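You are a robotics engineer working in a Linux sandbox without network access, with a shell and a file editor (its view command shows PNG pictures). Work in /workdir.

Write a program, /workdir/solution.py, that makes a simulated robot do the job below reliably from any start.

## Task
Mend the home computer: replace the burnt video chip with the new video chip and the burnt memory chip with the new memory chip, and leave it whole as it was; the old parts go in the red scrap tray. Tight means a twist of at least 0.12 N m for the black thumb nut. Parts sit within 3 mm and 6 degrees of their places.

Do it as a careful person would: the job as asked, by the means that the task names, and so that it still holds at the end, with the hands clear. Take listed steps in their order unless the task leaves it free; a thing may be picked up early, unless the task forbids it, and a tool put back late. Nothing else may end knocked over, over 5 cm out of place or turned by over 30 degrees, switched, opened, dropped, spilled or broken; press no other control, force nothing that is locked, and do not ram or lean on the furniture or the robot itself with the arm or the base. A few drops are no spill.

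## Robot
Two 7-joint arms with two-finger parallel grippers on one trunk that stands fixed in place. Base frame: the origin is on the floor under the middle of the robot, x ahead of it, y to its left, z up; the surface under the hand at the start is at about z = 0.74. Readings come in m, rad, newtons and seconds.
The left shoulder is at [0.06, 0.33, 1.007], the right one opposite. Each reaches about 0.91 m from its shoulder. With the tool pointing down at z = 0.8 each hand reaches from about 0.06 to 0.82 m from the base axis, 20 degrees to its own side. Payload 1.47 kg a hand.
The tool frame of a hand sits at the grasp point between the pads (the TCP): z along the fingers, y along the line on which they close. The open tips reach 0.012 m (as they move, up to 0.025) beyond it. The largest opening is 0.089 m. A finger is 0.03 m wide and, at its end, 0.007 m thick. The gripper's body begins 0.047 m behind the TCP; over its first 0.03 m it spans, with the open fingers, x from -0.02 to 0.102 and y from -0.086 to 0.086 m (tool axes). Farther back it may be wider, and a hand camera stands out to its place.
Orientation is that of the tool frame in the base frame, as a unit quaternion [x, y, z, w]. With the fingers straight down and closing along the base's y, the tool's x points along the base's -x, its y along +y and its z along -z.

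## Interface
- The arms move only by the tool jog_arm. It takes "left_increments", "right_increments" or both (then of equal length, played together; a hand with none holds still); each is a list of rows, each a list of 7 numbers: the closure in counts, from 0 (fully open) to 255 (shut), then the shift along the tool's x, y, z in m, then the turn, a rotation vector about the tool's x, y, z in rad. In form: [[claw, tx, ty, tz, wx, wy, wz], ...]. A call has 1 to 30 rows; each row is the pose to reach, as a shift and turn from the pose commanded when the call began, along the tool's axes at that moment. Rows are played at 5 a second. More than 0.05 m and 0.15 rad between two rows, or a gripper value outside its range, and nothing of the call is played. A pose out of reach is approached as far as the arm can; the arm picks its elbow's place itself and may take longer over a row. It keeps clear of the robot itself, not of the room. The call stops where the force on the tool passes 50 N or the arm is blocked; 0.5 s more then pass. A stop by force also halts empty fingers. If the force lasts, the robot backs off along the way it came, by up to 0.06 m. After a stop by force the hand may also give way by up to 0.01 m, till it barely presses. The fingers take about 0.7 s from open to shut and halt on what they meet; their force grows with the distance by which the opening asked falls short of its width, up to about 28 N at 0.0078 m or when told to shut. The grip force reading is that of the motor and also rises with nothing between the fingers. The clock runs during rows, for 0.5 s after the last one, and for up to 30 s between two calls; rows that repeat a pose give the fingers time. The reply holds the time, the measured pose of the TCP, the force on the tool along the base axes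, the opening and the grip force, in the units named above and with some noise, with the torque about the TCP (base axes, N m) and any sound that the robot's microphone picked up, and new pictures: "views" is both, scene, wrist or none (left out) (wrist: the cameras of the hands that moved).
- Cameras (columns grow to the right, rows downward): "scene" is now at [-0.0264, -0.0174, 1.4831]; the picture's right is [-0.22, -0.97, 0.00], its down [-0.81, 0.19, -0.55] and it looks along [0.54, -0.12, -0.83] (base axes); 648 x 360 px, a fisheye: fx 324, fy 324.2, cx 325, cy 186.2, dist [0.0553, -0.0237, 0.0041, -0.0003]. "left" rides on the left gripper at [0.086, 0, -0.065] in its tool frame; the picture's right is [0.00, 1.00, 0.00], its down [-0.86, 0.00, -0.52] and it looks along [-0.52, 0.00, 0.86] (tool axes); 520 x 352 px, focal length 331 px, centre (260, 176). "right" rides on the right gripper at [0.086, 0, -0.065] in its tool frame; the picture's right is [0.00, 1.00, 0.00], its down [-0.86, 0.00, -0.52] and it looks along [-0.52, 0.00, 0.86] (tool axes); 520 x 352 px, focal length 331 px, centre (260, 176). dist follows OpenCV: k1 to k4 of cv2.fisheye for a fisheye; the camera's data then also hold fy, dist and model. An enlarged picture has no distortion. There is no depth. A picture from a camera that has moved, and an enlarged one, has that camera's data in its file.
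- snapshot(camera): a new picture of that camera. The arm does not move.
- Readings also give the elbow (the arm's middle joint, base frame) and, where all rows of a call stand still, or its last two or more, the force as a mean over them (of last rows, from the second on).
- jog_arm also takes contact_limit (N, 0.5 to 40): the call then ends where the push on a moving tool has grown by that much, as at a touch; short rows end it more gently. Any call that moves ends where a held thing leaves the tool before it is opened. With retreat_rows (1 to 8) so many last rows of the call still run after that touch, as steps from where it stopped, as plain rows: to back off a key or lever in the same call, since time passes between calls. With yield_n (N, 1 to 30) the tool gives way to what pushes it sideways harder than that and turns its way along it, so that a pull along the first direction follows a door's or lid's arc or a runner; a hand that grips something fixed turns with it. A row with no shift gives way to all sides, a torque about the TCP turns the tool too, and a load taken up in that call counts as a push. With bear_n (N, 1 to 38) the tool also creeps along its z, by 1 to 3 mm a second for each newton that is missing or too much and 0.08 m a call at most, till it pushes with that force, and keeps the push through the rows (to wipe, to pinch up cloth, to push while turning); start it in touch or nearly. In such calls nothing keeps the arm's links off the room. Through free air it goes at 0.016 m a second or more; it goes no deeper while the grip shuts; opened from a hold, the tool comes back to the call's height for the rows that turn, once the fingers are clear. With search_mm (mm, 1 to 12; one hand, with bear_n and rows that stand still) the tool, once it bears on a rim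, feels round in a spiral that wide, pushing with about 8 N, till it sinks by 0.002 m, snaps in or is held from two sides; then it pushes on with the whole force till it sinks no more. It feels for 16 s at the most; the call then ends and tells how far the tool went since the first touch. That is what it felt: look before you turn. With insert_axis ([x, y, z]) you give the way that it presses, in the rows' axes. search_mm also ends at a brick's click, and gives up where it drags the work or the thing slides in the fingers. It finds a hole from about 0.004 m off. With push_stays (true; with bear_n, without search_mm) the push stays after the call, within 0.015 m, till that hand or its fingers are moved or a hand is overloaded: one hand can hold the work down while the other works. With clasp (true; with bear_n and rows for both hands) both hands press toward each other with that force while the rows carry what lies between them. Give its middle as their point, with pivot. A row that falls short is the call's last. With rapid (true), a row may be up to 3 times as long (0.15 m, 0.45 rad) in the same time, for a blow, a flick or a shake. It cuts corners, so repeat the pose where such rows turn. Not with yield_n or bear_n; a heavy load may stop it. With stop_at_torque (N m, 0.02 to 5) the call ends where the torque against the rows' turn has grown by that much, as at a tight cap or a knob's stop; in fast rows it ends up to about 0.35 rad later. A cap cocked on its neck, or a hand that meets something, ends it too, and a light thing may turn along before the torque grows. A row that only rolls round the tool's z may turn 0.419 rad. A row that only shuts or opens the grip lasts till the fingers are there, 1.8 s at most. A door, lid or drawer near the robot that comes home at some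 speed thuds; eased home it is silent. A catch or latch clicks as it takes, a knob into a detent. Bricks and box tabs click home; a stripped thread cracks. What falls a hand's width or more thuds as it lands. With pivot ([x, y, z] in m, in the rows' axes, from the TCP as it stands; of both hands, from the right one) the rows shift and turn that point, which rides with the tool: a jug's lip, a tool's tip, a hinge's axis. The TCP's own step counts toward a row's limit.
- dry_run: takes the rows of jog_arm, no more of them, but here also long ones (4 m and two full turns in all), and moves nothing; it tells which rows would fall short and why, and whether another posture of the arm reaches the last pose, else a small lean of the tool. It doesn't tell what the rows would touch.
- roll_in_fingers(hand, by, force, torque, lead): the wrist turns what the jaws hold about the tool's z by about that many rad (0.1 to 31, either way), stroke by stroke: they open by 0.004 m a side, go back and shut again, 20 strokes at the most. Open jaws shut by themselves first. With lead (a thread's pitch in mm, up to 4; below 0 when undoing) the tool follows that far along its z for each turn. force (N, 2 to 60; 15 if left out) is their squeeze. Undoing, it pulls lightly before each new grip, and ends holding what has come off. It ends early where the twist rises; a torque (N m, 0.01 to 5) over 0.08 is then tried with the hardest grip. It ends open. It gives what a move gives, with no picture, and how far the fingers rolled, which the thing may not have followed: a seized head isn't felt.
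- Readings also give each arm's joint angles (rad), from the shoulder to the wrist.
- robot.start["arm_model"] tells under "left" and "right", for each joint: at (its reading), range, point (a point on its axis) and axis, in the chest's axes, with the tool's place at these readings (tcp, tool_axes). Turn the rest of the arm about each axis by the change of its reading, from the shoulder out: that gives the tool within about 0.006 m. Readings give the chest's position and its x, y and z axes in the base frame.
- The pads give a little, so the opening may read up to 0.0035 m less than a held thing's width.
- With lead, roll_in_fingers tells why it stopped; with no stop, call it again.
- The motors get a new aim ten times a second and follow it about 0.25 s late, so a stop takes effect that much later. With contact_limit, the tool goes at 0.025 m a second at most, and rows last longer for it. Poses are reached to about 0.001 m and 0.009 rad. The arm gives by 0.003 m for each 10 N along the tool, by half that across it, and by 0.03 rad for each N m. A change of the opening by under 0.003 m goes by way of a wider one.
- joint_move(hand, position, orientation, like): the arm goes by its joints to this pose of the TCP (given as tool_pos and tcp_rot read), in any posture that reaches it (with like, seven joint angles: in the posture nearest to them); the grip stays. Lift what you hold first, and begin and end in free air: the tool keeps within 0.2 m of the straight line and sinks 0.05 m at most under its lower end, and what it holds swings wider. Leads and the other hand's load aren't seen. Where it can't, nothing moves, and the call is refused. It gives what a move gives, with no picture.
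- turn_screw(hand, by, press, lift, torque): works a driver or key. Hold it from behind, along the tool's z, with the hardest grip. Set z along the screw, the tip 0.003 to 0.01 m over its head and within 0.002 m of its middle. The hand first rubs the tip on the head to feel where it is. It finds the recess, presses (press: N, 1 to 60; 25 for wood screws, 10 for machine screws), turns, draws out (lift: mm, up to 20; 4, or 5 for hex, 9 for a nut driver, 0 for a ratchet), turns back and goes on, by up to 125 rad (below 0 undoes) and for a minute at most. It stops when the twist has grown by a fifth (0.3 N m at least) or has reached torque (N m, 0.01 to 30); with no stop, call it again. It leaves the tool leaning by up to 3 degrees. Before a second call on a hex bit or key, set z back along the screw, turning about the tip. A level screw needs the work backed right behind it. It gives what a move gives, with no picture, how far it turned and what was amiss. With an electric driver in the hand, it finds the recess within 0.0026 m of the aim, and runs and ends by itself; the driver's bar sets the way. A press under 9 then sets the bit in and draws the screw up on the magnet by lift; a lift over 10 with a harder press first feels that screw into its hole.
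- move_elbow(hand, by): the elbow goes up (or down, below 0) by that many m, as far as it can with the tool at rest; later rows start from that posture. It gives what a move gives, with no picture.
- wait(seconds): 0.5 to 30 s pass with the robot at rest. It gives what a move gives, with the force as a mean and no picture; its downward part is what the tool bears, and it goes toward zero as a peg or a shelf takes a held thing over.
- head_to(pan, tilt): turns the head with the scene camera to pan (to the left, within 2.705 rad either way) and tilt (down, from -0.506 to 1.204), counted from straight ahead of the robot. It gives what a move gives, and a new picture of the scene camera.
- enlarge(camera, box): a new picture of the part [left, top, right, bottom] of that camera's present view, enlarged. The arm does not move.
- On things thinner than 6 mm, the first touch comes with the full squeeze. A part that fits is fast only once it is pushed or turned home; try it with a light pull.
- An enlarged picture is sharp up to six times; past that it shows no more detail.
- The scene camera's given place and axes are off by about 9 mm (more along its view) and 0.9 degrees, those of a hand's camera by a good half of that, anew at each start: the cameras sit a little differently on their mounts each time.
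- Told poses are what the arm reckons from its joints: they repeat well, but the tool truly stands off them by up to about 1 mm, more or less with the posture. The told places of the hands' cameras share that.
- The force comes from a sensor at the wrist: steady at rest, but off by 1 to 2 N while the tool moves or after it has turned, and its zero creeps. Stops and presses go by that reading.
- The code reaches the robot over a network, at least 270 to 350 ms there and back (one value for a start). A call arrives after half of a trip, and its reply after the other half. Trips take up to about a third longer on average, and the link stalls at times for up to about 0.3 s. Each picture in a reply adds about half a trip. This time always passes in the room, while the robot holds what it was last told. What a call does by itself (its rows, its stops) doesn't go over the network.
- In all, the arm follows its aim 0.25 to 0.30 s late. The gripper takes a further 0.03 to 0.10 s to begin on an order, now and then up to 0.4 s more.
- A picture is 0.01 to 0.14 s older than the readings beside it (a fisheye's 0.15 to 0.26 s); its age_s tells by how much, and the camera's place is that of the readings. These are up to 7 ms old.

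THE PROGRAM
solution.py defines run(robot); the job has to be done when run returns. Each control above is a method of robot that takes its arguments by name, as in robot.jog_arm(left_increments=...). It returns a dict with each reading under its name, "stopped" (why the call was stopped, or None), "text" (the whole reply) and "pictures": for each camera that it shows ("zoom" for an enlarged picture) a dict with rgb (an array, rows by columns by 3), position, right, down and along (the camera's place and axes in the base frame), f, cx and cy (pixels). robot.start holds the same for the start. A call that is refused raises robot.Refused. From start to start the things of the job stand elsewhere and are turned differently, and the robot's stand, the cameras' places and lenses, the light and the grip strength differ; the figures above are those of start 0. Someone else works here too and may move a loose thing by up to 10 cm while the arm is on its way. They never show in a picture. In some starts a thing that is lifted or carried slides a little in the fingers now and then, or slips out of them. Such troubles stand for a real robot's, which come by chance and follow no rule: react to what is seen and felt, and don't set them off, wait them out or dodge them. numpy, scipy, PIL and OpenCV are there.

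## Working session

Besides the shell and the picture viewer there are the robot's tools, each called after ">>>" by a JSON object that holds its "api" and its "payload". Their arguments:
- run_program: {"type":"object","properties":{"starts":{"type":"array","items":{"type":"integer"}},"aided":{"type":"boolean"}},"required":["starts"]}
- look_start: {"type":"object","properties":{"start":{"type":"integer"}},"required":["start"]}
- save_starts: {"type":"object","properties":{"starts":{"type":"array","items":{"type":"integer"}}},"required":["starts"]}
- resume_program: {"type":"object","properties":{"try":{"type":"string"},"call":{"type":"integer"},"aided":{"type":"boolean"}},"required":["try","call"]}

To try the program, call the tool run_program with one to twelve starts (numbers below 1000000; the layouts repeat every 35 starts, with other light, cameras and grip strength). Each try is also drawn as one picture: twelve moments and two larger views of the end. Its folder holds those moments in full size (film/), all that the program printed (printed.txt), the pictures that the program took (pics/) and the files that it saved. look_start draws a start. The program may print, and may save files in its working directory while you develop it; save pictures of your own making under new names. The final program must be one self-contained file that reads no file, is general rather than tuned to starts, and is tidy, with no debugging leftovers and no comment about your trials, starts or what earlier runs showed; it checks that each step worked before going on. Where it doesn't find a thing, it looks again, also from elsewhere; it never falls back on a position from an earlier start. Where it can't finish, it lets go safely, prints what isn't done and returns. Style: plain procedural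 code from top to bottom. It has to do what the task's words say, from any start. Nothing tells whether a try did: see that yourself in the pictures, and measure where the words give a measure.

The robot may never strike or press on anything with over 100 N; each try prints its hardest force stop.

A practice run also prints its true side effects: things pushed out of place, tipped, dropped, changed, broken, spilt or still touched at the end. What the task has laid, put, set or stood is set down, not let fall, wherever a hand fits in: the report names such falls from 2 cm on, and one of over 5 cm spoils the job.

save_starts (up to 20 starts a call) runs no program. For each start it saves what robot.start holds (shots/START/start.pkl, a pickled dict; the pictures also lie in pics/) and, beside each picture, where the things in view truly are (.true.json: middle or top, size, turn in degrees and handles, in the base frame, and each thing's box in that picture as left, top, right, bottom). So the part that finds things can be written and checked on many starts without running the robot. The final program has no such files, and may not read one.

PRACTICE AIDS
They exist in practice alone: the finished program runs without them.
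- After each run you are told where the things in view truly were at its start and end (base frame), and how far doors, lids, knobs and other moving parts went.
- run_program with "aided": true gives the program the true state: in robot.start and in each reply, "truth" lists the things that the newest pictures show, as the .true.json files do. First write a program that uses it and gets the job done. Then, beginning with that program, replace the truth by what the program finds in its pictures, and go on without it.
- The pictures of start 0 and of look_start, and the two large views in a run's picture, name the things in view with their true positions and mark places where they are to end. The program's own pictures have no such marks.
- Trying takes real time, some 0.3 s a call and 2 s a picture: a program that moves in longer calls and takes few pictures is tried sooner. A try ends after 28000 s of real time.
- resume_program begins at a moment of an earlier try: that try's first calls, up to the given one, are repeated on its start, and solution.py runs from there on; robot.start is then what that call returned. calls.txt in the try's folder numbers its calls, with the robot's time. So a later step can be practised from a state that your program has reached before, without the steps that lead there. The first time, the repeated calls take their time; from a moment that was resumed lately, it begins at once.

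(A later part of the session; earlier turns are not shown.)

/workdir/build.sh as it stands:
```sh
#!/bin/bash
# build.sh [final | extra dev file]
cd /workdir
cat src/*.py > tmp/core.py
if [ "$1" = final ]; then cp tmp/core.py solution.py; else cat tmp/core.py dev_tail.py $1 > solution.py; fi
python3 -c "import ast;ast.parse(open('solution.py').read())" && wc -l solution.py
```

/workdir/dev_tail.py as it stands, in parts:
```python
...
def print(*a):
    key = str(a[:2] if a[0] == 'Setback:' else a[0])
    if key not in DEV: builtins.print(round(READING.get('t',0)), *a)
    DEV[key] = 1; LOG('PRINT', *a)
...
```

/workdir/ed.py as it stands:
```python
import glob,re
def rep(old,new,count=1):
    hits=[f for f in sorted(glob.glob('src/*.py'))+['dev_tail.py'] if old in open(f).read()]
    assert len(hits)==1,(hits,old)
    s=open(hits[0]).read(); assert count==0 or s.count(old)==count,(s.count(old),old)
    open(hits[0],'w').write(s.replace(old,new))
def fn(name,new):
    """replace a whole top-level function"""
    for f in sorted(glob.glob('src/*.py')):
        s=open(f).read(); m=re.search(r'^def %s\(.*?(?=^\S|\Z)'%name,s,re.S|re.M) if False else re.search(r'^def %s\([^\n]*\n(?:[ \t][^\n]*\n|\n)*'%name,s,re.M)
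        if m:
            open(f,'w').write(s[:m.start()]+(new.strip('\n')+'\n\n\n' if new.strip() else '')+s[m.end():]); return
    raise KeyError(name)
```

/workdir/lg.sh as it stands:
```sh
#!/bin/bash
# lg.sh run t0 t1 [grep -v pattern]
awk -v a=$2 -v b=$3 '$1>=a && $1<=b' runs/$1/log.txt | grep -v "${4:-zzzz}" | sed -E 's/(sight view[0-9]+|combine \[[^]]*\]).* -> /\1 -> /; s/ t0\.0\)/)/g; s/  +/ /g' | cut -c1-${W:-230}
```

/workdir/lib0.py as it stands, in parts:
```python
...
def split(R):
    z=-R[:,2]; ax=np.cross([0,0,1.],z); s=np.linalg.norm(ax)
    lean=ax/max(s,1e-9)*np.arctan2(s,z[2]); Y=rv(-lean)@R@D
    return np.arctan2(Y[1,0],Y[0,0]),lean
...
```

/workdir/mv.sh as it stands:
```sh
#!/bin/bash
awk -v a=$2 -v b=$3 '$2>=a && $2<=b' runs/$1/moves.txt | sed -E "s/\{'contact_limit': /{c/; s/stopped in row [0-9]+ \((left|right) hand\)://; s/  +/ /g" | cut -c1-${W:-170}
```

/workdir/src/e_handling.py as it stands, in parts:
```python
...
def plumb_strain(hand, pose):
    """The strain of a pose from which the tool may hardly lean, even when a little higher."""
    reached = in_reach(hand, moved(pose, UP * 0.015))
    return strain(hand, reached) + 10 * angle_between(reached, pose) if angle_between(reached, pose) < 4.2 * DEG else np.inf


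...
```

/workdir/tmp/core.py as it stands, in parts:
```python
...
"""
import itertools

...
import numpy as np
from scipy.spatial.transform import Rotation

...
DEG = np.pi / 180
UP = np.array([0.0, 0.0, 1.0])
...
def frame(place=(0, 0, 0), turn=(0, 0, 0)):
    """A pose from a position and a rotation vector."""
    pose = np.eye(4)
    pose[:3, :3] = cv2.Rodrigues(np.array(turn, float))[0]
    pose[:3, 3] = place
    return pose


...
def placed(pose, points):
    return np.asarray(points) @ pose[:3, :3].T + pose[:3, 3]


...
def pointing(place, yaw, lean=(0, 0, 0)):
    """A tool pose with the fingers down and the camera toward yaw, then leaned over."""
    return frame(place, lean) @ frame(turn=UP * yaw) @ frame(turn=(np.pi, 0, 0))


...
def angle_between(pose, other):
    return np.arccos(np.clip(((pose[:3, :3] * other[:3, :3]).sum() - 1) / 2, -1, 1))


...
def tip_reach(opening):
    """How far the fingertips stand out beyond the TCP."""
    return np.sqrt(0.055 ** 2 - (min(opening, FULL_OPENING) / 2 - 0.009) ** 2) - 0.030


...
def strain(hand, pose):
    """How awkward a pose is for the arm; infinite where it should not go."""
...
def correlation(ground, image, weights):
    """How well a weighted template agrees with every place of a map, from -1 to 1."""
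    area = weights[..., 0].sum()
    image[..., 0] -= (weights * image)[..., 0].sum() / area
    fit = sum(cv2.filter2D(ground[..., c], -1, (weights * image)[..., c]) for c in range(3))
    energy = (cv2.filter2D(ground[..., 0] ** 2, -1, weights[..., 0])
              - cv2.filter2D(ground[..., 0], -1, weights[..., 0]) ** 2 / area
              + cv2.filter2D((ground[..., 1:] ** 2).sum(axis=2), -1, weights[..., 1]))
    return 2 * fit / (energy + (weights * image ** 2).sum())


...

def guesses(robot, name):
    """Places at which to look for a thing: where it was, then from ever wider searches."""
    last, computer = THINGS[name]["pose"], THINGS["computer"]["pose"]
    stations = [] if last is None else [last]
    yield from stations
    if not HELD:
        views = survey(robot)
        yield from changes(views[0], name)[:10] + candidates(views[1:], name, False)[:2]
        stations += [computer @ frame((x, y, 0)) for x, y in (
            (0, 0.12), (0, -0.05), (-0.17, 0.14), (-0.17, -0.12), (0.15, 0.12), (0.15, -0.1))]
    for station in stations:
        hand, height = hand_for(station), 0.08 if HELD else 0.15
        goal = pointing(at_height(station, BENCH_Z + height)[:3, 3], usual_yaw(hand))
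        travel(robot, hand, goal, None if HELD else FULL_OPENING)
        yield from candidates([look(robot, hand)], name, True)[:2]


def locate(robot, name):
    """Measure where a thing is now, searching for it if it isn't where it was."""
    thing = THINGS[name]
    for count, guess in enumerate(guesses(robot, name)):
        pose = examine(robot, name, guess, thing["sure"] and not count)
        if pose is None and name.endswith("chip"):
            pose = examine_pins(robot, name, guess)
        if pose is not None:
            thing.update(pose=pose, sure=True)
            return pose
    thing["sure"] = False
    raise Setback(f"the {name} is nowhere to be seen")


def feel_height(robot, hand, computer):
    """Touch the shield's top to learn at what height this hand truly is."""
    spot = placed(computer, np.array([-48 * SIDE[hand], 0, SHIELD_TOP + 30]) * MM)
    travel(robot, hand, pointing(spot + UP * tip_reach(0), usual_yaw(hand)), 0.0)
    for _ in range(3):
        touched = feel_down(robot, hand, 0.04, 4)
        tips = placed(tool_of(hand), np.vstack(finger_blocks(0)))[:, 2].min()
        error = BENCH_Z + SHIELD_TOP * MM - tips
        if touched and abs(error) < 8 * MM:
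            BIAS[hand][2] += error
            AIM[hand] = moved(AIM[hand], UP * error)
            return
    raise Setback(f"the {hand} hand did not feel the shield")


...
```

```bash
cd /workdir && ./mv.sh 020_start43 1465 1481 | grep -i "TOUCH\|snap"; grep "snap\|pop" runs/020_start43/moves.txt runs/020_start46/moves.txt runs/020_start51/moves.txt runs/013_start15/moves.txt | awk '{printf "%s %s ", substr($1,6,12),$2; for(i=1;i<=NF;i++) if($i=="heard:") print $(i+1)}' | tr '\n' ';'; W=200 ./lg.sh 013_start15 640 720 | grep -i "heat" ; python3 - <<'E'
import cv2,glob,numpy as np
fs=sorted(glob.glob('runs/003_start0/pics/00[1-6]_zoom.png'))
ims=[cv2.resize(cv2.imread(f),(480,300)) for f in fs]
cv2.imwrite('tmp/a.png',np.vstack([np.hstack(ims[:3]),np.hstack(ims[3:6])]))
E
```

```text
658 1475.4 l 1 255 {c4} (601.3 122.3 790.3 y-90.2 t-0.2) F [0.5, 0.8, 0.2] Mz 0.03 op 0.022 27.5 j -0.4 0.9 0.9 1.7 -0.8 1.0 -0.7 heard: snap | TOUCH
020_start43/ 638.6 pop;020_start43/ 713.2 pop;020_start43/ 1437.8 snap;020_start43/ 1475.4 snap;020_start46/ 520.8 pop;020_start46/ 562.7 pop;020_start46/ 828.3 snap;020_start46/ 1286.4 snap;020_start46/ 1310.0 pop;020_start46/ 1332.1 pop;020_start46/ 1805.2 snap;020_start46/ 1930.4 snap;020_start51/ 583.3 pop;020_start51/ 662.1 pop;020_start51/ 1294.3 snap;020_start51/ 1342.2 snap;020_start51/ 1359.9 pop;020_start51/ 1385.6 pop;020_start51/ 1593.7 snap;020_start51/ 1955.6 snap;013_start15/ 429.0 pop;013_start15/ 464.4 pop;013_start15/ 576.6 snap;013_start15/ 707.8 snap;013_start15/ 732.1 pop;013_start15/ 754.0 pop;013_start15/ 821.8 snap;013_start15/ 861.9 snap; 663.4 PRINT Setback: the heat sink needs a better grip
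 672.8 >>> fit heat sink call 336 real 900
 680.7 examine heat sink (521.3 132.0 740.0 y-90.6) True -> (517.1 131.2 739.5 y89.4) T[[517 132 749] y-90.0 t0 z[0.74, 0.758]] 
 680.7 plan_proper_grip heat sink -> [left (517.1 131.2 771.4 y-90.6) 0.0220] 
 690.7 take heat sink [..] -> None (-0.1 -0.2 31.7 y180.0 t-0.2) op 0.022 
 719.4 examine heat sink (700.9 71.7 758.0 y-90.3) True -> (700.9 71.8 758.0 y-90.1) T[[701 72 767] y90.0 t0 z[0.758, 0.776]] 
```

View /workdir/tmp/a.png

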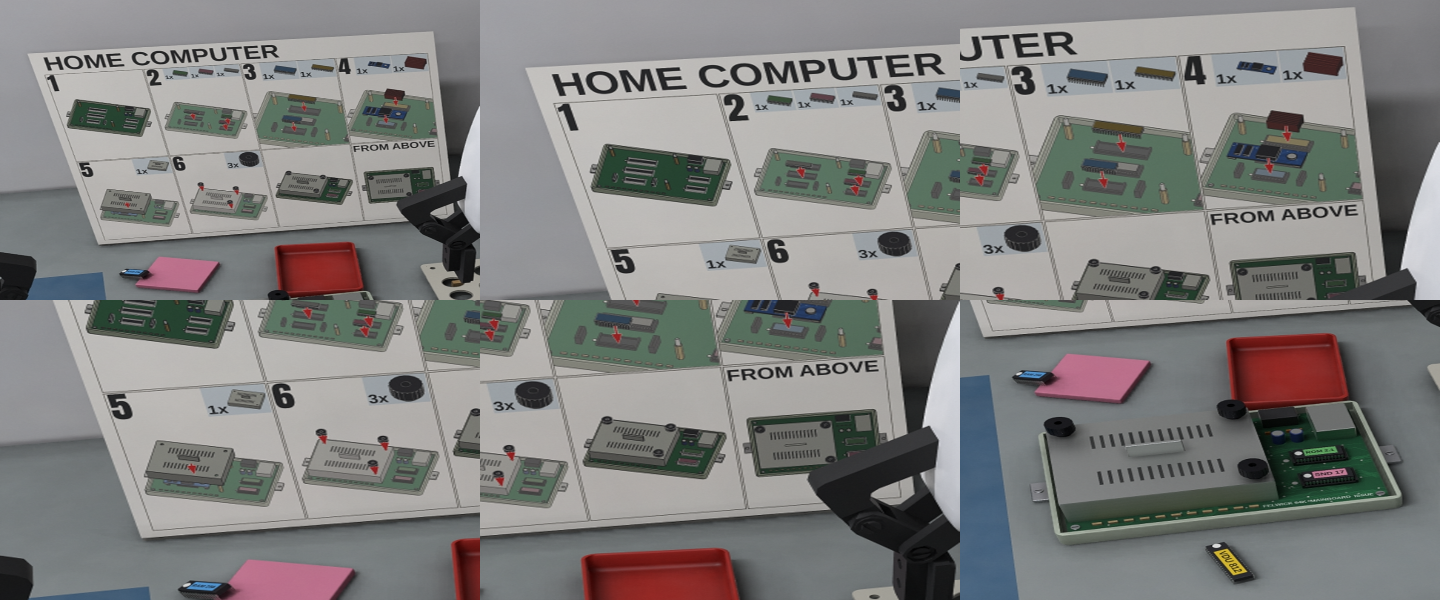

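```bash
cd /workdir && cat > tmp/e1.py <<'E'
from ed import *
rep('''    """Measure where a thing is now, searching for it if it isn't where it was."""
''','''    """Measure where a thing is now, searching for it if it isn't where it was.

    The ends of the heat sink look alike, so it is taken to have turned the shorter way.
    """
''')
rep('''        if pose is not None:
            thing.update(pose=pose, sure=True)
''','''        if pose is not None:
            if name == "heat sink" and pose[:3, 0] @ thing["pose"][:3, 0] < 0:
                pose = pose @ frame(turn=UP * np.pi)
            thing.update(pose=pose, sure=True)
''')
E
PYTHONPATH=. python3 tmp/e1.py; ./build.sh; cat > lint.py <<'E'
import ast,re,collections
s=open('tmp/core.py').read(); t=ast.parse(s)
loads=collections.Counter(n.id for n in ast.walk(t) if isinstance(n,ast.Name) and isinstance(n.ctx,ast.Load))
import builtins
defs=set()
for n in t.body:
    if isinstance(n,ast.FunctionDef):
        defs.add(n.name)
        if not loads[n.name] and n.name!='run': print('unused fn',n.name)
        L={x.id for x in ast.walk(n) if isinstance(x,ast.Name) and isinstance(x.ctx,ast.Load)}
        S={x.id for x in ast.walk(n) if isinstance(x,ast.Name) and isinstance(x.ctx,ast.Store)}|{a.arg for x in ast.walk(n) if isinstance(x,ast.arguments) for a in x.args+[y for y in (x.vararg,x.kwarg) if y]}
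        if S-L-{'_'}: print(n.name,'unused',S-L-{'_'})
        n.L,n.S=L,S
    elif isinstance(n,ast.Assign):
        for x in ast.walk(n):
            if isinstance(x,ast.Name) and isinstance(x.ctx,ast.Store):
                defs.add(x.id)
                if not loads[x.id]: print('unused const',x.id)
for n in t.body:
    if isinstance(n,ast.FunctionDef):
        u=n.L-n.S-defs-set(dir(builtins))-{'np','cv2','itertools','Rotation'}
        if u: print(n.name,'UNDEFINED',u)
        if n.S&defs: print(n.name,'shadows',n.S&defs)
print([ (i+1,len(l)) for i,l in enumerate(s.split('\n')) if len(l)>119])
print('blank runs',len(re.findall(r'\n\n\n\n',s)), repr(s[-30:]))
E
python3 lint.py
```

```text
1884 solution.py
match_pins unused {'score'}
leaned shadows {'roll'}
check_hold UNDEFINED {'Setback'}
glide UNDEFINED {'Setback'}
correlation shadows {'fit'}
solve UNDEFINED {'errors'}
sight UNDEFINED {'judged'}
sight shadows {'guesses'}
overturned shadows {'roll'}
locate UNDEFINED {'Setback'}
feel_height UNDEFINED {'Setback'}
feel_height shadows {'spot'}
calibrate UNDEFINED {'Setback'}
get_bearings UNDEFINED {'Setback'}
righting shadows {'roll'}
grip_directions shadows {'roll'}
plan_any_grip UNDEFINED {'Setback'}
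take UNDEFINED {'Setback'}
set_down UNDEFINED {'Setback'}
plan_free_place UNDEFINED {'Setback'}
put_aside UNDEFINED {'Setback'}
plan_tray_place UNDEFINED {'Setback'}
insert UNDEFINED {'over_seat'}
press_home UNDEFINED {'Setback'}
screw_on UNDEFINED {'Setback'}
scrap UNDEFINED {'Setback'}
fit UNDEFINED {'Setback'}
let_go UNDEFINED {'Setback', 'setback'}
attempt UNDEFINED {'Setback', 'setback'}
[(1284, 124)]
blank runs 1 'e computer is shut again.")\n\n\n'
```

```bash
cd /workdir && sed -i 's/\broll(robot/turn_wrist(robot/g' src/e_handling.py && cat > tmp/e1.py <<'E'
from ed import *
rep("    fit = sum(cv2.filter2D","    overlap = sum(cv2.filter2D")
rep("return 2 * fit / (energy","return 2 * overlap / (energy")
rep("def guesses(robot, name)","def places_to_look(robot, name)")
rep("enumerate(guesses(robot, name))","enumerate(places_to_look(robot, name))")
rep("    spot = placed(computer, np.array([-48","    above = placed(computer, np.array([-48")
rep("pointing(spot + UP * tip_reach(0)","pointing(above + UP * tip_reach(0)")
rep('''    return strain(hand, reached) + 10 * angle_between(reached, pose) if angle_between(reached, pose) < 4.2 * DEG else np.inf
''','''    lean = angle_between(reached, pose)
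    return strain(hand, reached) + 10 * lean if lean < 4.2 * DEG else np.inf
''')
E
PYTHONPATH=. python3 tmp/e1.py; python3 - <<'E'
s=open('build.sh').read()
s=s.replace("cat src/*.py > tmp/core.py","""python3 -c "import glob;open('tmp/core.py','w').write('\\n\\n\\n'.join(open(f).read().strip('\\n') for f in sorted(glob.glob('src/*.py')))+'\\n')" """)
open('build.sh','w').write(s)
s=open('lint.py').read()
s=s.replace("{'np','cv2','itertools','Rotation'}","{'np','cv2','itertools','Rotation','Setback','setback'}-{x.name for x in ast.walk(n) if isinstance(x,ast.FunctionDef)}")
open('lint.py','w').write(s)
E
./build.sh; python3 lint.py; grep -l "guesses(" *.py tmp/*.py; cat x_slip.py
```

```text
1881 solution.py
match_pins unused {'score'}
[]
blank runs 0 'the computer is shut again.")\n'
tmp/e1.py
tmp/e2.py

_getattr = Proxy.__getattr__
SLIP = {"rng": None, "count": {}}
P_SLIP = {'nut': 0.07, 'shield': 0.1, 'sink': 0.15, 'clock': 0.15, 'burnt': 0.06, 'new': 0.25}
def _slipping(s, name):
    call = _getattr(s, name)
    if name != 'jog_arm': return call
    def g(**k):
        if SLIP['rng'] is None: SLIP['rng'] = np.random.default_rng(int(abs(s.start['pictures']['scene']['position'][0]) * 1e7))
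        rng = SLIP['rng']
        key = HELD and HELD['hand'] + '_increments'
        if HELD and list(k) == [key] and SLIP['count'].get(HELD['name'], 0) < 1 + ('chip' not in HELD['name']):
            rows = [list(r) for r in k[key]]
            p = next(v for w, v in P_SLIP.items() if w in HELD['name'])
            if np.linalg.norm(rows[-1][1:4]) > 0.015 and rng.uniform() < p * (1.5 if len(rows) > 3 else 0.7):
                SLIP['count'][HELD['name']] = SLIP['count'].get(HELD['name'], 0) + 1
                i = int(rng.integers(len(rows)))
                rows = (rows + [list(rows[-1]) for _ in range(3)])[:i + 3]
                for r in rows[i:]: r[0] = round(255 * (1 - (READING[HELD['hand'] + '_opening'] + 0.005) / FULL_OPENING))
                LOG('INDUCED', HELD['name'], i, len(k[key]))
                call(**{key: rows})
                r = dict(call(**{key: [[255, 0, 0, 0, 0, 0, 0]]})); r['stopped'] = 'left the tool'; r['text'] += '\nleft the tool'
                return r
        return call(**k)
    return g
Proxy.__getattr__ = _slipping
```

>>> {"api": "run_program", "payload": {"starts": [154,156,157,159,161,163,164,165,169,172,173,151]}}

```text
start 154: the program ran to its end; ended at 1130 s after 568 calls; force stops 0; side effects: none; picture: runs/031_start154/film.png
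truly, at the start (base frame, m): tin shield middle [0.615, 0.018, 0.777], turned -90.0 degrees; new video chip middle [0.694, 0.201, 0.745], turned -136.0 degrees; new memory chip middle [0.699, -0.185, 0.745], turned -175.0 degrees; sound chip middle [0.577, -0.096, 0.758], turned -90.0 degrees; system chip middle [0.613, -0.096, 0.758], turned -90.0 degrees; black thumb nut middle [0.663, 0.08, 0.791], turned -90.0 degrees; black thumb nut middle [0.663, -0.044, 0.791], turned -90.0 degrees; black thumb nut middle [0.567, -0.044, 0.791], turned -90.0 degrees; scrap top [0.79, -0.085, 0.744], turned -90.0 degrees
truly, at the end (base frame, m): tin shield middle [0.615, 0.018, 0.777], turned -90.0 degrees; new memory chip middle [0.58, 0.024, 0.758], turned -90.0 degrees; sound chip middle [0.577, -0.096, 0.758], turned -90.0 degrees; system chip middle [0.613, -0.096, 0.758], turned -90.0 degrees; black thumb nut middle [0.663, -0.044, 0.791], turned -81.0 degrees; black thumb nut middle [0.567, -0.044, 0.791], turned 176.0 degrees; burnt video chip middle [0.79, -0.101, 0.749], turned -120.0 degrees; scrap top [0.79, -0.085, 0.744], turned -90.0 degrees; yellow cloth middle [0.613, 0.555, 0.76], its own corners [[0.509, 0.598, 0.75], [0.552, 0.516, 0.741], [0.666, 0.466, 0.741], [0.635, 0.622, 0.742]], 23% lying open; arcade stick case middle [0.615, -0.53, 0.771], turned -90.0 degrees; thumb nut middle [0.775, -0.585, 0.748], turned 90.0 degrees; thumb nut middle [0.775, -0.64, 0.748], turned 90.0 degrees; encoder board middle [0.775, -0.505, 0.745], turned -90.0 degrees; folded black t-shirt middle [0.442, 0.84, 0.775], turned -89.0 degrees; sticker box middle [0.765, 0.76, 0.755], turned -95.0 degrees; lever unit middle [0.775, -0.405, 0.781], turned -90.0 degrees
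1130 Both chips are replaced and the computer is shut again.

start 156: the program ran to its end; ended at 1242 s after 622 calls; force stops 0; side effects: none; picture: runs/031_start156/film.png
truly, at the start (base frame, m): tin shield middle [0.665, -0.032, 0.777], turned -90.0 degrees; new video chip middle [0.741, 0.084, 0.745], turned 152.0 degrees; new memory chip middle [0.534, 0.039, 0.745], turned -134.0 degrees; sound chip middle [0.627, -0.146, 0.758], turned -90.0 degrees; system chip middle [0.663, -0.146, 0.758], turned -90.0 degrees; black thumb nut middle [0.713, 0.03, 0.791], turned -90.0 degrees; black thumb nut middle [0.713, -0.094, 0.791], turned -90.0 degrees; black thumb nut middle [0.617, -0.094, 0.791], turned -90.0 degrees; scrap top [0.857, -0.113, 0.744], turned -16.0 degrees
truly, at the end (base frame, m): tin shield middle [0.666, -0.032, 0.777], turned -90.0 degrees; new memory chip middle [0.63, -0.026, 0.758], turned -90.0 degrees; sound chip middle [0.627, -0.146, 0.758], turned -90.0 degrees; system chip middle [0.663, -0.146, 0.758], turned -90.0 degrees; black thumb nut middle [0.713, 0.03, 0.791], turned -57.0 degrees; black thumb nut middle [0.713, -0.094, 0.791], turned 176.0 degrees; black thumb nut middle [0.617, -0.094, 0.791], turned 122.0 degrees; scrap top [0.858, -0.113, 0.744], turned -16.0 degrees; arcade stick case middle [0.665, -0.58, 0.771], turned -90.0 degrees; yellow cloth middle [0.663, 0.505, 0.76], its own corners [[0.559, 0.548, 0.75], [0.601, 0.466, 0.741], [0.716, 0.416, 0.741], [0.685, 0.573, 0.742]], 23% lying open; stall tray middle [0.555, 0.795, 0.754], turned -90.0 degrees; encoder board middle [0.825, -0.555, 0.745], turned -90.0 degrees; control panel middle [0.69, -0.335, 0.753], turned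 0.0 degrees; panel rest middle [0.69, -0.335, 0.746], turned 0.0 degrees; sticker box middle [0.815, 0.71, 0.755], turned -95.0 degrees; thumb nut middle [0.825, -0.69, 0.748], turned 90.0 degrees
1241 Both chips are replaced and the computer is shut again.

start 157: the program ran to its end; ended at 1175 s after 583 calls; force stops 0; side effects: none; picture: runs/031_start157/film.png
truly, at the start (base frame, m): tin shield middle [0.565, -0.032, 0.777], turned -90.0 degrees; new video chip middle [0.57, 0.102, 0.745], turned 10.0 degrees; new memory chip middle [0.445, -0.024, 0.745], turned 2.0 degrees; sound chip middle [0.527, -0.146, 0.758], turned -90.0 degrees; system chip middle [0.563, -0.146, 0.758], turned -90.0 degrees; black thumb nut middle [0.613, 0.03, 0.791], turned -90.0 degrees; black thumb nut middle [0.613, -0.094, 0.791], turned -90.0 degrees; black thumb nut middle [0.517, -0.094, 0.791], turned -90.0 degrees; scrap top [0.74, -0.135, 0.744], turned -90.0 degrees; control panel middle [0.59, -0.335, 0.753], turned 0.0 degrees; panel rest middle [0.59, -0.335, 0.746], turned 0.0 degrees; dust washer middle [0.76, -0.375, 0.751], turned 90.0 degrees; washer stand middle [0.76, -0.375, 0.747], turned 90.0 degrees; lever unit middle [0.725, -0.455, 0.781], turned -90.0 degrees; red scrap tray middle [0.74, -0.135, 0.751], turned -90.0 degrees; arcade stick case middle [0.565, -0.58, 0.771], turned -90.0 degrees
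truly, at the end (base frame, m): tin shield middle [0.566, -0.031, 0.777], turned -90.0 degrees; new memory chip middle [0.53, -0.026, 0.758], turned -90.0 degrees; sound chip middle [0.527, -0.146, 0.758], turned -90.0 degrees; system chip middle [0.563, -0.146, 0.758], turned -90.0 degrees; black thumb nut middle [0.613, -0.094, 0.791], turned 29.0 degrees; black thumb nut middle [0.517, -0.094, 0.791], turned 73.0 degrees; burnt video chip middle [0.739, -0.117, 0.749], turned -120.0 degrees; scrap top [0.74, -0.135, 0.744], turned -90.0 degrees; arcade stick case middle [0.565, -0.58, 0.771], turned -90.0 degrees; yellow cloth middle [0.563, 0.505, 0.76], its own corners [[0.459, 0.548, 0.75], [0.501, 0.466, 0.741], [0.616, 0.416, 0.741], [0.585, 0.573, 0.742]], 23% lying open; encoder board middle [0.725, -0.555, 0.745], turned -90.0 degrees; thumb nut middle [0.725, -0.635, 0.748], turned 90.0 degrees; sticker box middle [0.715, 0.71, 0.755], turned -95.0 degrees; lever unit middle [0.725, -0.455, 0.781], turned -90.0 degrees; thumb nut middle [0.725, -0.69, 0.748], turned 90.0 degrees; shaft sleeve middle [0.78, -0.61, 0.759], turned 90.0 degrees
1174 Both chips are replaced and the computer is shut again.

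start 159: the program ran to its end; ended at 1251 s after 627 calls; force stops 0; side effects: none; picture: runs/031_start159/film.png
truly, at the start (base frame, m): tin shield middle [0.615, -0.082, 0.777], turned -90.0 degrees; new video chip middle [0.859, -0.006, 0.745], turned 95.0 degrees; new memory chip middle [0.69, 0.045, 0.745], turned 1.0 degrees; sound chip middle [0.577, -0.196, 0.758], turned -90.0 degrees; system chip middle [0.613, -0.196, 0.758], turned -90.0 degrees; black thumb nut middle [0.663, -0.02, 0.791], turned -90.0 degrees; black thumb nut middle [0.663, -0.144, 0.791], turned -90.0 degrees; black thumb nut middle [0.567, -0.144, 0.791], turned -90.0 degrees; scrap top [0.79, -0.185, 0.744], turned -90.0 degrees; control panel middle [0.64, -0.385, 0.753], turned 0.0 degrees; panel rest middle [0.64, -0.385, 0.746], turned 0.0 degrees
truly, at the end (base frame, m): tin shield middle [0.615, -0.082, 0.777], turned -90.0 degrees; sound chip middle [0.577, -0.196, 0.758], turned -90.0 degrees; system chip middle [0.613, -0.196, 0.758], turned -90.0 degrees; black thumb nut middle [0.663, -0.144, 0.791], turned 157.0 degrees; black thumb nut middle [0.567, -0.144, 0.791], turned -22.0 degrees; burnt video chip middle [0.79, -0.166, 0.749], turned -135.0 degrees; scrap top [0.79, -0.185, 0.744], turned -90.0 degrees; arcade stick case middle [0.615, -0.63, 0.771], turned -90.0 degrees; yellow cloth middle [0.613, 0.455, 0.76], its own corners [[0.509, 0.498, 0.75], [0.551, 0.416, 0.741], [0.666, 0.366, 0.741], [0.635, 0.523, 0.742]], 23% lying open; folded black t-shirt middle [0.442, 0.74, 0.775], turned -89.0 degrees; stall tray middle [0.505, 0.745, 0.754], turned -90.0 degrees; control panel middle [0.64, -0.385, 0.753], turned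 0.0 degrees; sticker box middle [0.765, 0.66, 0.755], turned -95.0 degrees; panel rest middle [0.64, -0.385, 0.746], turned 0.0 degrees; encoder board middle [0.775, -0.605, 0.745], turned -90.0 degrees; lever unit middle [0.775, -0.505, 0.781], turned -90.0 degrees
1251 Both chips are replaced and the computer is shut again.

start 161: the program ran to its end; ended at 1482 s after 755 calls; force stops 0; side effects: none; picture: runs/031_start161/film.png
truly, at the start (base frame, m): tin shield middle [0.665, 0.018, 0.777], turned -90.0 degrees; new video chip middle [0.831, 0.094, 0.753], turned 130.0 degrees; new memory chip middle [0.773, -0.052, 0.745], turned 94.0 degrees; sound chip middle [0.627, -0.096, 0.758], turned -90.0 degrees; system chip middle [0.663, -0.096, 0.758], turned -90.0 degrees; black thumb nut middle [0.713, 0.08, 0.791], turned -90.0 degrees; black thumb nut middle [0.713, -0.044, 0.791], turned -90.0 degrees; black thumb nut middle [0.617, -0.044, 0.791], turned -90.0 degrees; scrap top [0.84, -0.085, 0.744], turned -90.0 degrees; control panel middle [0.69, -0.285, 0.753], turned 0.0 degrees; panel rest middle [0.69, -0.285, 0.746], turned 0.0 degrees
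truly, at the end (base frame, m): tin shield middle [0.665, 0.018, 0.777], turned -90.0 degrees; new memory chip middle [0.63, 0.024, 0.758], turned -90.0 degrees; sound chip middle [0.627, -0.096, 0.758], turned -90.0 degrees; system chip middle [0.663, -0.096, 0.758], turned -90.0 degrees; black thumb nut middle [0.713, -0.044, 0.791], turned -160.0 degrees; black thumb nut middle [0.617, -0.044, 0.791], turned 123.0 degrees; scrap top [0.84, -0.085, 0.744], turned -90.0 degrees; yellow cloth middle [0.663, 0.555, 0.76], its own corners [[0.559, 0.598, 0.75], [0.601, 0.516, 0.741], [0.716, 0.466, 0.741], [0.685, 0.623, 0.742]], 23% lying open; arcade stick case middle [0.665, -0.53, 0.771], turned -90.0 degrees; folded black t-shirt middle [0.492, 0.841, 0.775], turned -89.0 degrees; stall tray middle [0.555, 0.845, 0.754], turned -90.0 degrees; folded black t-shirt middle [0.502, 0.845, 0.754], turned -91.0 degrees; thumb nut middle [0.825, -0.64, 0.748], turned 90.0 degrees; encoder board middle [0.825, -0.505, 0.745], turned -90.0 degrees; sticker box middle [0.815, 0.76, 0.755], turned -95.0 degrees; lever unit middle [0.825, -0.405, 0.781], turned -90.0 degrees
1073 Setback: the shield slipped out of the fingers
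1482 Both chips are replaced and the computer is shut again.

start 163: the program ran to its end; ended at 1287 s after 671 calls; force stops 0; side effects: none; picture: runs/031_start163/film.png
truly, at the start (base frame, m): tin shield middle [0.615, 0.068, 0.777], turned -90.0 degrees; new video chip middle [0.787, 0.175, 0.745], turned 164.0 degrees; new memory chip middle [0.596, 0.178, 0.745], turned -107.0 degrees; sound chip middle [0.577, -0.046, 0.758], turned -90.0 degrees; system chip middle [0.613, -0.046, 0.758], turned -90.0 degrees; black thumb nut middle [0.663, 0.13, 0.791], turned -90.0 degrees; black thumb nut middle [0.663, 0.006, 0.791], turned -90.0 degrees; black thumb nut middle [0.567, 0.006, 0.791], turned -90.0 degrees; scrap top [0.79, -0.035, 0.744], turned -90.0 degrees; control panel middle [0.64, -0.235, 0.753], turned 0.0 degrees; panel rest middle [0.64, -0.235, 0.746], turned 0.0 degrees; red scrap tray middle [0.79, -0.035, 0.751], turned -90.0 degrees
truly, at the end (base frame, m): tin shield middle [0.614, 0.068, 0.777], turned -90.0 degrees; sound chip middle [0.577, -0.046, 0.758], turned -90.0 degrees; system chip middle [0.613, -0.046, 0.758], turned -90.0 degrees; black thumb nut middle [0.663, 0.006, 0.791], turned -134.0 degrees; black thumb nut middle [0.567, 0.006, 0.791], turned 159.0 degrees; scrap top [0.79, -0.035, 0.744], turned -90.0 degrees; yellow cloth middle [0.613, 0.605, 0.76], its own corners [[0.509, 0.648, 0.75], [0.552, 0.566, 0.741], [0.666, 0.516, 0.741], [0.635, 0.672, 0.742]], 23% lying open; arcade stick case middle [0.615, -0.48, 0.771], turned -90.0 degrees; thumb nut middle [0.775, -0.59, 0.748], turned 90.0 degrees; thumb nut middle [0.775, -0.535, 0.748], turned 90.0 degrees; encoder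 board middle [0.775, -0.455, 0.745], turned -90.0 degrees; ball top middle [0.835, -0.58, 0.756], turned 90.0 degrees; lever unit middle [0.775, -0.355, 0.781], turned -90.0 degrees; sticker box middle [0.765, 0.81, 0.755], turned -95.0 degrees; folded black t-shirt middle [0.442, 0.89, 0.775], turned -89.0 degrees; stall tray middle [0.505, 0.895, 0.754], turned -90.0 degrees
728 Setback: the fingers met something on their way to the new memory chip
823 Setback: the fingers missed the clock board
1287 Both chips are replaced and the computer is shut again.

start 164: the program ran to its end; ended at 1191 s after 576 calls; force stops 0; side effects: none; picture: runs/031_start164/film.png
truly, at the start (base frame, m): tin shield middle [0.565, -0.032, 0.777], turned -90.0 degrees; new video chip middle [0.42, 0.005, 0.745], turned -43.0 degrees; new memory chip middle [0.434, -0.084, 0.745], turned 33.0 degrees; sound chip middle [0.527, -0.146, 0.758], turned -90.0 degrees; system chip middle [0.563, -0.146, 0.758], turned -90.0 degrees; black thumb nut middle [0.613, 0.03, 0.791], turned -90.0 degrees; black thumb nut middle [0.613, -0.094, 0.791], turned -90.0 degrees; black thumb nut middle [0.517, -0.094, 0.791], turned -90.0 degrees; scrap top [0.74, -0.135, 0.744], turned -90.0 degrees; control panel middle [0.59, -0.335, 0.753], turned 0.0 degrees; panel rest middle [0.59, -0.335, 0.746], turned 0.0 degrees; dust washer middle [0.76, -0.375, 0.751], turned 90.0 degrees; lever unit middle [0.725, -0.455, 0.781], turned -90.0 degrees; washer stand middle [0.76, -0.375, 0.747], turned 90.0 degrees; red scrap tray middle [0.74, -0.135, 0.751], turned -90.0 degrees; arcade stick case middle [0.565, -0.58, 0.771], turned -90.0 degrees
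truly, at the end (base frame, m): tin shield middle [0.565, -0.032, 0.777], turned -90.0 degrees; new video chip middle [0.601, -0.028, 0.758], turned -90.0 degrees; new memory chip middle [0.53, -0.026, 0.758], turned -90.0 degrees; sound chip middle [0.527, -0.146, 0.758], turned -90.0 degrees; system chip middle [0.563, -0.146, 0.758], turned -90.0 degrees; black thumb nut middle [0.613, 0.03, 0.791], turned 127.0 degrees; black thumb nut middle [0.613, -0.094, 0.791], turned 30.0 degrees; black thumb nut middle [0.517, -0.094, 0.791], turned 110.0 degrees; burnt video chip middle [0.739, -0.117, 0.749], turned -124.0 degrees; scrap top [0.74, -0.135, 0.744], turned -90.0 degrees; arcade stick case middle [0.565, -0.58, 0.771], turned -90.0 degrees; yellow cloth middle [0.563, 0.505, 0.76], its own corners [[0.459, 0.548, 0.75], [0.501, 0.466, 0.741], [0.616, 0.416, 0.741], [0.585, 0.573, 0.742]], 23% lying open; encoder board middle [0.725, -0.555, 0.745], turned -90.0 degrees; thumb nut middle [0.725, -0.635, 0.748], turned 90.0 degrees; thumb nut middle [0.725, -0.69, 0.748], turned 90.0 degrees; lever unit middle [0.725, -0.455, 0.781], turned -90.0 degrees
1191 Both chips are replaced and the computer is shut again.

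start 165: the program ran to its end; ended at 1211 s after 610 calls; force stops 0; side effects: none; picture: runs/031_start165/film.png
truly, at the start (base frame, m): tin shield middle [0.565, -0.032, 0.777], turned -90.0 degrees; new video chip middle [0.65, 0.186, 0.745], turned -22.0 degrees; new memory chip middle [0.72, 0.083, 0.745], turned 11.0 degrees; sound chip middle [0.527, -0.146, 0.758], turned -90.0 degrees; system chip middle [0.563, -0.146, 0.758], turned -90.0 degrees; black thumb nut middle [0.613, 0.03, 0.791], turned -90.0 degrees; black thumb nut middle [0.613, -0.094, 0.791], turned -90.0 degrees; black thumb nut middle [0.517, -0.094, 0.791], turned -90.0 degrees; scrap top [0.724, -0.153, 0.744], turned -48.0 degrees; control panel middle [0.59, -0.335, 0.753], turned 0.0 degrees; panel rest middle [0.59, -0.335, 0.746], turned 0.0 degrees; lever unit middle [0.725, -0.455, 0.781], turned -90.0 degrees; dust washer middle [0.76, -0.375, 0.751], turned 90.0 degrees; washer stand middle [0.76, -0.375, 0.747], turned 90.0 degrees; arcade stick case middle [0.565, -0.58, 0.771], turned -90.0 degrees; red scrap tray middle [0.724, -0.153, 0.751], turned -48.0 degrees
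truly, at the end (base frame, m): tin shield middle [0.565, -0.032, 0.777], turned -90.0 degrees; sound chip middle [0.527, -0.146, 0.758], turned -90.0 degrees; system chip middle [0.563, -0.146, 0.758], turned -90.0 degrees; black thumb nut middle [0.613, -0.094, 0.791], turned -24.0 degrees; black thumb nut middle [0.517, -0.094, 0.791], turned 69.0 degrees; burnt video chip middle [0.706, -0.134, 0.749], turned -150.0 degrees; burnt memory chip middle [0.74, -0.173, 0.749], turned -150.0 degrees; scrap top [0.724, -0.153, 0.744], turned -48.0 degrees; arcade stick case middle [0.565, -0.58, 0.771], turned -90.0 degrees; yellow cloth middle [0.563, 0.505, 0.76], its own corners [[0.459, 0.548, 0.75], [0.501, 0.466, 0.741], [0.616, 0.416, 0.741], [0.585, 0.573, 0.742]], 23% lying open; encoder board middle [0.725, -0.555, 0.745], turned -90.0 degrees; thumb nut middle [0.725, -0.635, 0.748], turned 90.0 degrees; lever unit middle [0.725, -0.455, 0.781], turned -90.0 degrees; thumb nut middle [0.725, -0.69, 0.748], turned 90.0 degrees; sticker box middle [0.715, 0.71, 0.755], turned -95.0 degrees; shaft sleeve middle [0.78, -0.61, 0.759], turned 90.0 degrees
1211 Both chips are replaced and the computer is shut again.

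start 169: the program ran to its end; ended at 1193 s after 601 calls; force stops 0; side effects: none; picture: runs/031_start169/film.png
truly, at the start (base frame, m): tin shield middle [0.615, 0.118, 0.777], turned -90.0 degrees; new video chip middle [0.477, 0.156, 0.745], turned -63.0 degrees; new memory chip middle [0.701, 0.28, 0.745], turned -17.0 degrees; sound chip middle [0.577, 0.004, 0.758], turned -90.0 degrees; system chip middle [0.613, 0.004, 0.758], turned -90.0 degrees; black thumb nut middle [0.663, 0.18, 0.791], turned -90.0 degrees; black thumb nut middle [0.663, 0.056, 0.791], turned -90.0 degrees; black thumb nut middle [0.567, 0.056, 0.791], turned -90.0 degrees; scrap top [0.777, 0.011, 0.744], turned -34.0 degrees; control panel middle [0.64, -0.185, 0.753], turned 0.0 degrees
truly, at the end (base frame, m): tin shield middle [0.615, 0.118, 0.777], turned -90.0 degrees; new video chip middle [0.651, 0.122, 0.758], turned -90.0 degrees; sound chip middle [0.577, 0.004, 0.758], turned -90.0 degrees; system chip middle [0.613, 0.004, 0.758], turned -90.0 degrees; black thumb nut middle [0.663, 0.056, 0.791], turned -143.0 degrees; black thumb nut middle [0.567, 0.056, 0.791], turned 157.0 degrees; burnt video chip middle [0.765, 0.023, 0.749], turned -28.0 degrees; scrap top [0.777, 0.011, 0.744], turned -34.0 degrees; yellow cloth middle [0.613, 0.655, 0.76], its own corners [[0.509, 0.698, 0.75], [0.551, 0.616, 0.741], [0.666, 0.566, 0.741], [0.635, 0.723, 0.742]], 23% lying open; arcade stick case middle [0.615, -0.43, 0.771], turned -90.0 degrees; thumb nut middle [0.775, -0.54, 0.748], turned 90.0 degrees; ball top middle [0.835, -0.53, 0.756], turned 90.0 degrees; encoder board middle [0.775, -0.405, 0.745], turned -90.0 degrees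; sticker box middle [0.765, 0.86, 0.755], turned -95.0 degrees; lever unit middle [0.775, -0.305, 0.781], turned -90.0 degrees; folded black t-shirt middle [0.442, 0.94, 0.775], turned -89.0 degrees
609 Setback: the clock board slipped out of the fingers
1193 Both chips are replaced and the computer is shut again.

start 172: the program ran to its end; ended at 1210 s after 579 calls; force stops 0; side effects: none; picture: runs/031_start172/film.png
truly, at the start (base frame, m): tin shield middle [0.665, -0.082, 0.777], turned -90.0 degrees; new video chip middle [0.65, 0.073, 0.745], turned -62.0 degrees; new memory chip middle [0.523, -0.202, 0.745], turned -43.0 degrees; sound chip middle [0.627, -0.196, 0.758], turned -90.0 degrees; system chip middle [0.663, -0.196, 0.758], turned -90.0 degrees; black thumb nut middle [0.713, -0.02, 0.791], turned -90.0 degrees; black thumb nut middle [0.713, -0.144, 0.791], turned -90.0 degrees; black thumb nut middle [0.617, -0.144, 0.791], turned -90.0 degrees; scrap top [0.84, -0.185, 0.744], turned -90.0 degrees; control panel middle [0.69, -0.385, 0.753], turned 0.0 degrees
truly, at the end (base frame, m): tin shield middle [0.666, -0.082, 0.777], turned -90.0 degrees; new memory chip middle [0.63, -0.076, 0.758], turned -90.0 degrees; sound chip middle [0.627, -0.196, 0.758], turned -90.0 degrees; system chip middle [0.663, -0.196, 0.758], turned -90.0 degrees; black thumb nut middle [0.713, -0.02, 0.791], turned -160.0 degrees; black thumb nut middle [0.713, -0.144, 0.791], turned -157.0 degrees; black thumb nut middle [0.617, -0.144, 0.791], turned 154.0 degrees; scrap top [0.84, -0.185, 0.744], turned -90.0 degrees; arcade stick case middle [0.665, -0.63, 0.771], turned -90.0 degrees; folded black t-shirt middle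 [0.492, 0.741, 0.775], turned -89.0 degrees; yellow cloth middle [0.663, 0.455, 0.76], its own corners [[0.559, 0.498, 0.75], [0.601, 0.416, 0.741], [0.716, 0.366, 0.741], [0.685, 0.523, 0.742]], 23% lying open; stall tray middle [0.555, 0.745, 0.754], turned -90.0 degrees; folded black t-shirt middle [0.502, 0.745, 0.754], turned -91.0 degrees; control panel middle [0.69, -0.385, 0.753], turned 0.0 degrees; panel rest middle [0.69, -0.385, 0.746], turned 0.0 degrees; sticker box middle [0.815, 0.66, 0.755], turned -95.0 degrees
939 Setback: the fingers missed the far right nut
1210 Both chips are replaced and the computer is shut again.

start 173: the program ran to its end; ended at 1205 s after 616 calls; force stops 0; side effects: none; picture: runs/031_start173/film.png
truly, at the start (base frame, m): tin shield middle [0.665, 0.118, 0.777], turned -90.0 degrees; new video chip middle [0.779, 0.219, 0.745], turned 79.0 degrees; new memory chip middle [0.903, 0.222, 0.745], turned -144.0 degrees; sound chip middle [0.627, 0.004, 0.758], turned -90.0 degrees; system chip middle [0.663, 0.004, 0.758], turned -90.0 degrees; black thumb nut middle [0.713, 0.18, 0.791], turned -90.0 degrees; black thumb nut middle [0.713, 0.056, 0.791], turned -90.0 degrees; black thumb nut middle [0.617, 0.056, 0.791], turned -90.0 degrees; scrap top [0.84, 0.015, 0.744], turned -90.0 degrees; control panel middle [0.69, -0.185, 0.753], turned 0.0 degrees
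truly, at the end (base frame, m): tin shield middle [0.666, 0.119, 0.777], turned -90.0 degrees; sound chip middle [0.627, 0.004, 0.758], turned -90.0 degrees; system chip middle [0.663, 0.004, 0.758], turned -90.0 degrees; black thumb nut middle [0.713, 0.18, 0.791], turned -116.0 degrees; black thumb nut middle [0.713, 0.056, 0.791], turned -68.0 degrees; black thumb nut middle [0.617, 0.056, 0.791], turned -142.0 degrees; scrap top [0.841, 0.015, 0.744], turned -90.0 degrees; yellow cloth middle [0.663, 0.655, 0.76], its own corners [[0.559, 0.698, 0.75], [0.602, 0.616, 0.741], [0.716, 0.566, 0.741], [0.685, 0.722, 0.742]], 23% lying open; arcade stick case middle [0.665, -0.43, 0.771], turned -90.0 degrees; encoder board middle [0.825, -0.405, 0.745], turned -90.0 degrees; ball top middle [0.885, -0.53, 0.756], turned 90.0 degrees; folded black t-shirt middle [0.492, 0.94, 0.775], turned -89.0 degrees; folded black t-shirt middle [0.502, 0.944, 0.754], turned -91.0 degrees; stall tray middle [0.555, 0.945, 0.754], turned -90.0 degrees; lever unit middle [0.825, -0.305, 0.781], turned -90.0 degrees
1204 Both chips are replaced and the computer is shut again.

start 151: the program ran to its end; ended at 1249 s after 634 calls; force stops 0; side effects: none; picture: runs/031_start151/film.png
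truly, at the start (base frame, m): tin shield middle [0.665, 0.118, 0.777], turned -90.0 degrees; new video chip middle [0.808, 0.184, 0.752], turned 56.0 degrees; new memory chip middle [0.788, 0.312, 0.745], turned 3.0 degrees; sound chip middle [0.627, 0.004, 0.758], turned -90.0 degrees; system chip middle [0.663, 0.004, 0.758], turned -90.0 degrees; black thumb nut middle [0.713, 0.18, 0.791], turned -90.0 degrees; black thumb nut middle [0.713, 0.056, 0.791], turned -90.0 degrees; black thumb nut middle [0.617, 0.056, 0.791], turned -90.0 degrees; scrap top [0.84, 0.015, 0.744], turned -90.0 degrees; control panel middle [0.69, -0.185, 0.753], turned 0.0 degrees; panel rest middle [0.69, -0.185, 0.746], turned 0.0 degrees
truly, at the end (base frame, m): tin shield middle [0.666, 0.118, 0.777], turned -90.0 degrees; sound chip middle [0.627, 0.004, 0.758], turned -90.0 degrees; system chip middle [0.663, 0.004, 0.758], turned -90.0 degrees; black thumb nut middle [0.713, 0.056, 0.791], turned -70.0 degrees; black thumb nut middle [0.617, 0.056, 0.791], turned -175.0 degrees; scrap top [0.84, 0.015, 0.744], turned -90.0 degrees; yellow cloth middle [0.663, 0.655, 0.76], its own corners [[0.559, 0.698, 0.75], [0.601, 0.616, 0.741], [0.716, 0.566, 0.741], [0.685, 0.723, 0.742]], 23% lying open; arcade stick case middle [0.665, -0.43, 0.771], turned -90.0 degrees; encoder board middle [0.825, -0.405, 0.745], turned -90.0 degrees; ball top middle [0.885, -0.53, 0.756], turned 90.0 degrees; folded black t-shirt middle [0.492, 0.941, 0.775], turned -89.0 degrees; stall tray middle [0.555, 0.945, 0.754], turned -90.0 degrees; folded black t-shirt middle [0.502, 0.945, 0.754], turned -91.0 degrees; sticker box middle [0.815, 0.86, 0.755], turned -95.0 degrees; lever unit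 middle [0.825, -0.305, 0.781], turned -90.0 degrees
1249 Both chips are replaced and the computer is shut again.
```

```bash
cd /workdir; python3 verify.py 031; W=200 ./lg.sh 031_start163 690 850 "sight\|combine"
```

```text
151 pop pop snap snap pop pop snap snap | l0.2 l0.36 l0.36 press 2
154 pop pop snap snap pop pop snap snap | l0.3 l0.29 l0.33 press 0
156 pop pop snap snap pop pop snap snap | l0.18 r0.34 r0.24 press 0
157 pop pop snap snap pop pop snap snap | r0.34 r0.29 l0.24 press 0
159 pop pop snap snap pop pop snap snap | l0.27 r0.31 r0.32 press 0
161 pop pop snap snap pop pop snap snap | l0.32 r0.36 r0.28 press 0
163 pop pop snap snap pop pop snap snap | l0.34 l0.31 l0.29 press 0
164 pop pop snap snap pop pop snap snap | r0.23 r0.31 r0.37 press 0
165 pop pop snap snap pop pop snap snap | l0.22 l0.27 l0.2 press 0
169 pop pop snap snap pop pop snap snap | l0.33 l0.3 l0.23 press 0
172 pop pop snap snap pop pop snap snap | r0.45 r0.36 r0.33 press 0
173 pop pop snap snap pop pop snap snap | l0.14 l0.25 l0.26 press 0
 702.1 examine burnt memory chip (789.1 -7.7 744.0 y-149.6) False -> (790.9 -7.9 744.0 y-151.2) 
 702.1 >>> fit new memory chip call 351 real 781
 719.8 examine new memory chip (588.7 176.2 740.0 y-107.5) False -> (595.7 178.2 740.0 y-106.6) 
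 719.8 plan_proper_grip new memory chip -> None 
 719.8 plan_any_grip new memory chip [..] -> [left (597.4 184.0 766.0 y73.4 t-0.0) 0.0160] 
 727.5 PRINT Setback: the fingers met something on their way to the new memory chip
 727.5 >>> fit new memory chip call 366 real 798
 736.0 examine new memory chip (595.7 178.2 740.0 y-106.6) True -> (595.4 178.3 740.0 y-106.6) 
 736.0 plan_proper_grip new memory chip -> None 
 736.0 plan_any_grip new memory chip [(-6.0 0.0 26.0 y180.0)] -> [left (597.1 184.0 766.0 y-106.6 t-0.0) 0.0160] 
 749.1 take new memory chip [(-6.0 0.0 26.0 y180.0)] -> None (5.8 1.2 27.7 y0.3 t-0.2) op 0.016 
 749.1 plan_free_place -> (415.8 -9.3 767.7 y-90.0 t-0.2) 
 759.0 set_down (415.8 -9.3 767.7 y-90.0 t-0.2) -> None 
 770.5 examine new memory chip (413.4 -15.1 740.0 y-89.9) False -> (414.4 -15.1 740.0 y-89.6) 
 770.5 plan_proper_grip new memory chip -> [left (414.4 -15.1 768.6 y-89.6 t-0.0) 0.0160] 
 783.7 take new memory chip [..] -> None (0.9 0.9 28.4 y-0.2 t-0.4) op 0.016 
 790.1 inspect_grip -> True (0.8 -0.1 28.5 y-0.2 t-0.5)(581.4 74.0 769.9 y-90.0 t0.5) 
 796.8 insert -> True 
 804.1 examine new memory chip (579.8 73.7 753.0 y-89.9) True -> (579.9 74.1 753.0 y-90.0) 
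 804.1 >>> fit clock board call 421 real 855
 807.5 examine clock board (445.0 72.9 740.0 y-90.2) True -> (445.4 73.1 740.0 y-90.0) cpu3.4
 807.5 plan_proper_grip clock board -> [left (445.4 71.1 772.9 y-90.0 t-0.0) 0.0240] 
 822.9 PRINT Setback: the fingers missed the clock board
 822.9 >>> fit clock board call 433 real 870
 828.1 examine clock board (445.4 73.1 740.0 y-90.0) True -> None cpu3.4
 839.1 changes view47 clock board -> [(450.0 146.0 740.0 y0.0) (571.5 69.1 756.0 y0.0) (583.8 172.3 740.0 y0.0) (769.7 169.7 740.0 y0.0)] 
 839.1 candidates [view48 view49] clock board False -> [(455.9 149.6 740.0 y-90.0) (476.9 226.6 740.0 y-62.5) (468.9 351.6 740.0 y97.5) (444.9 295.6 740.0 y-180.0)] cpu4.0
```

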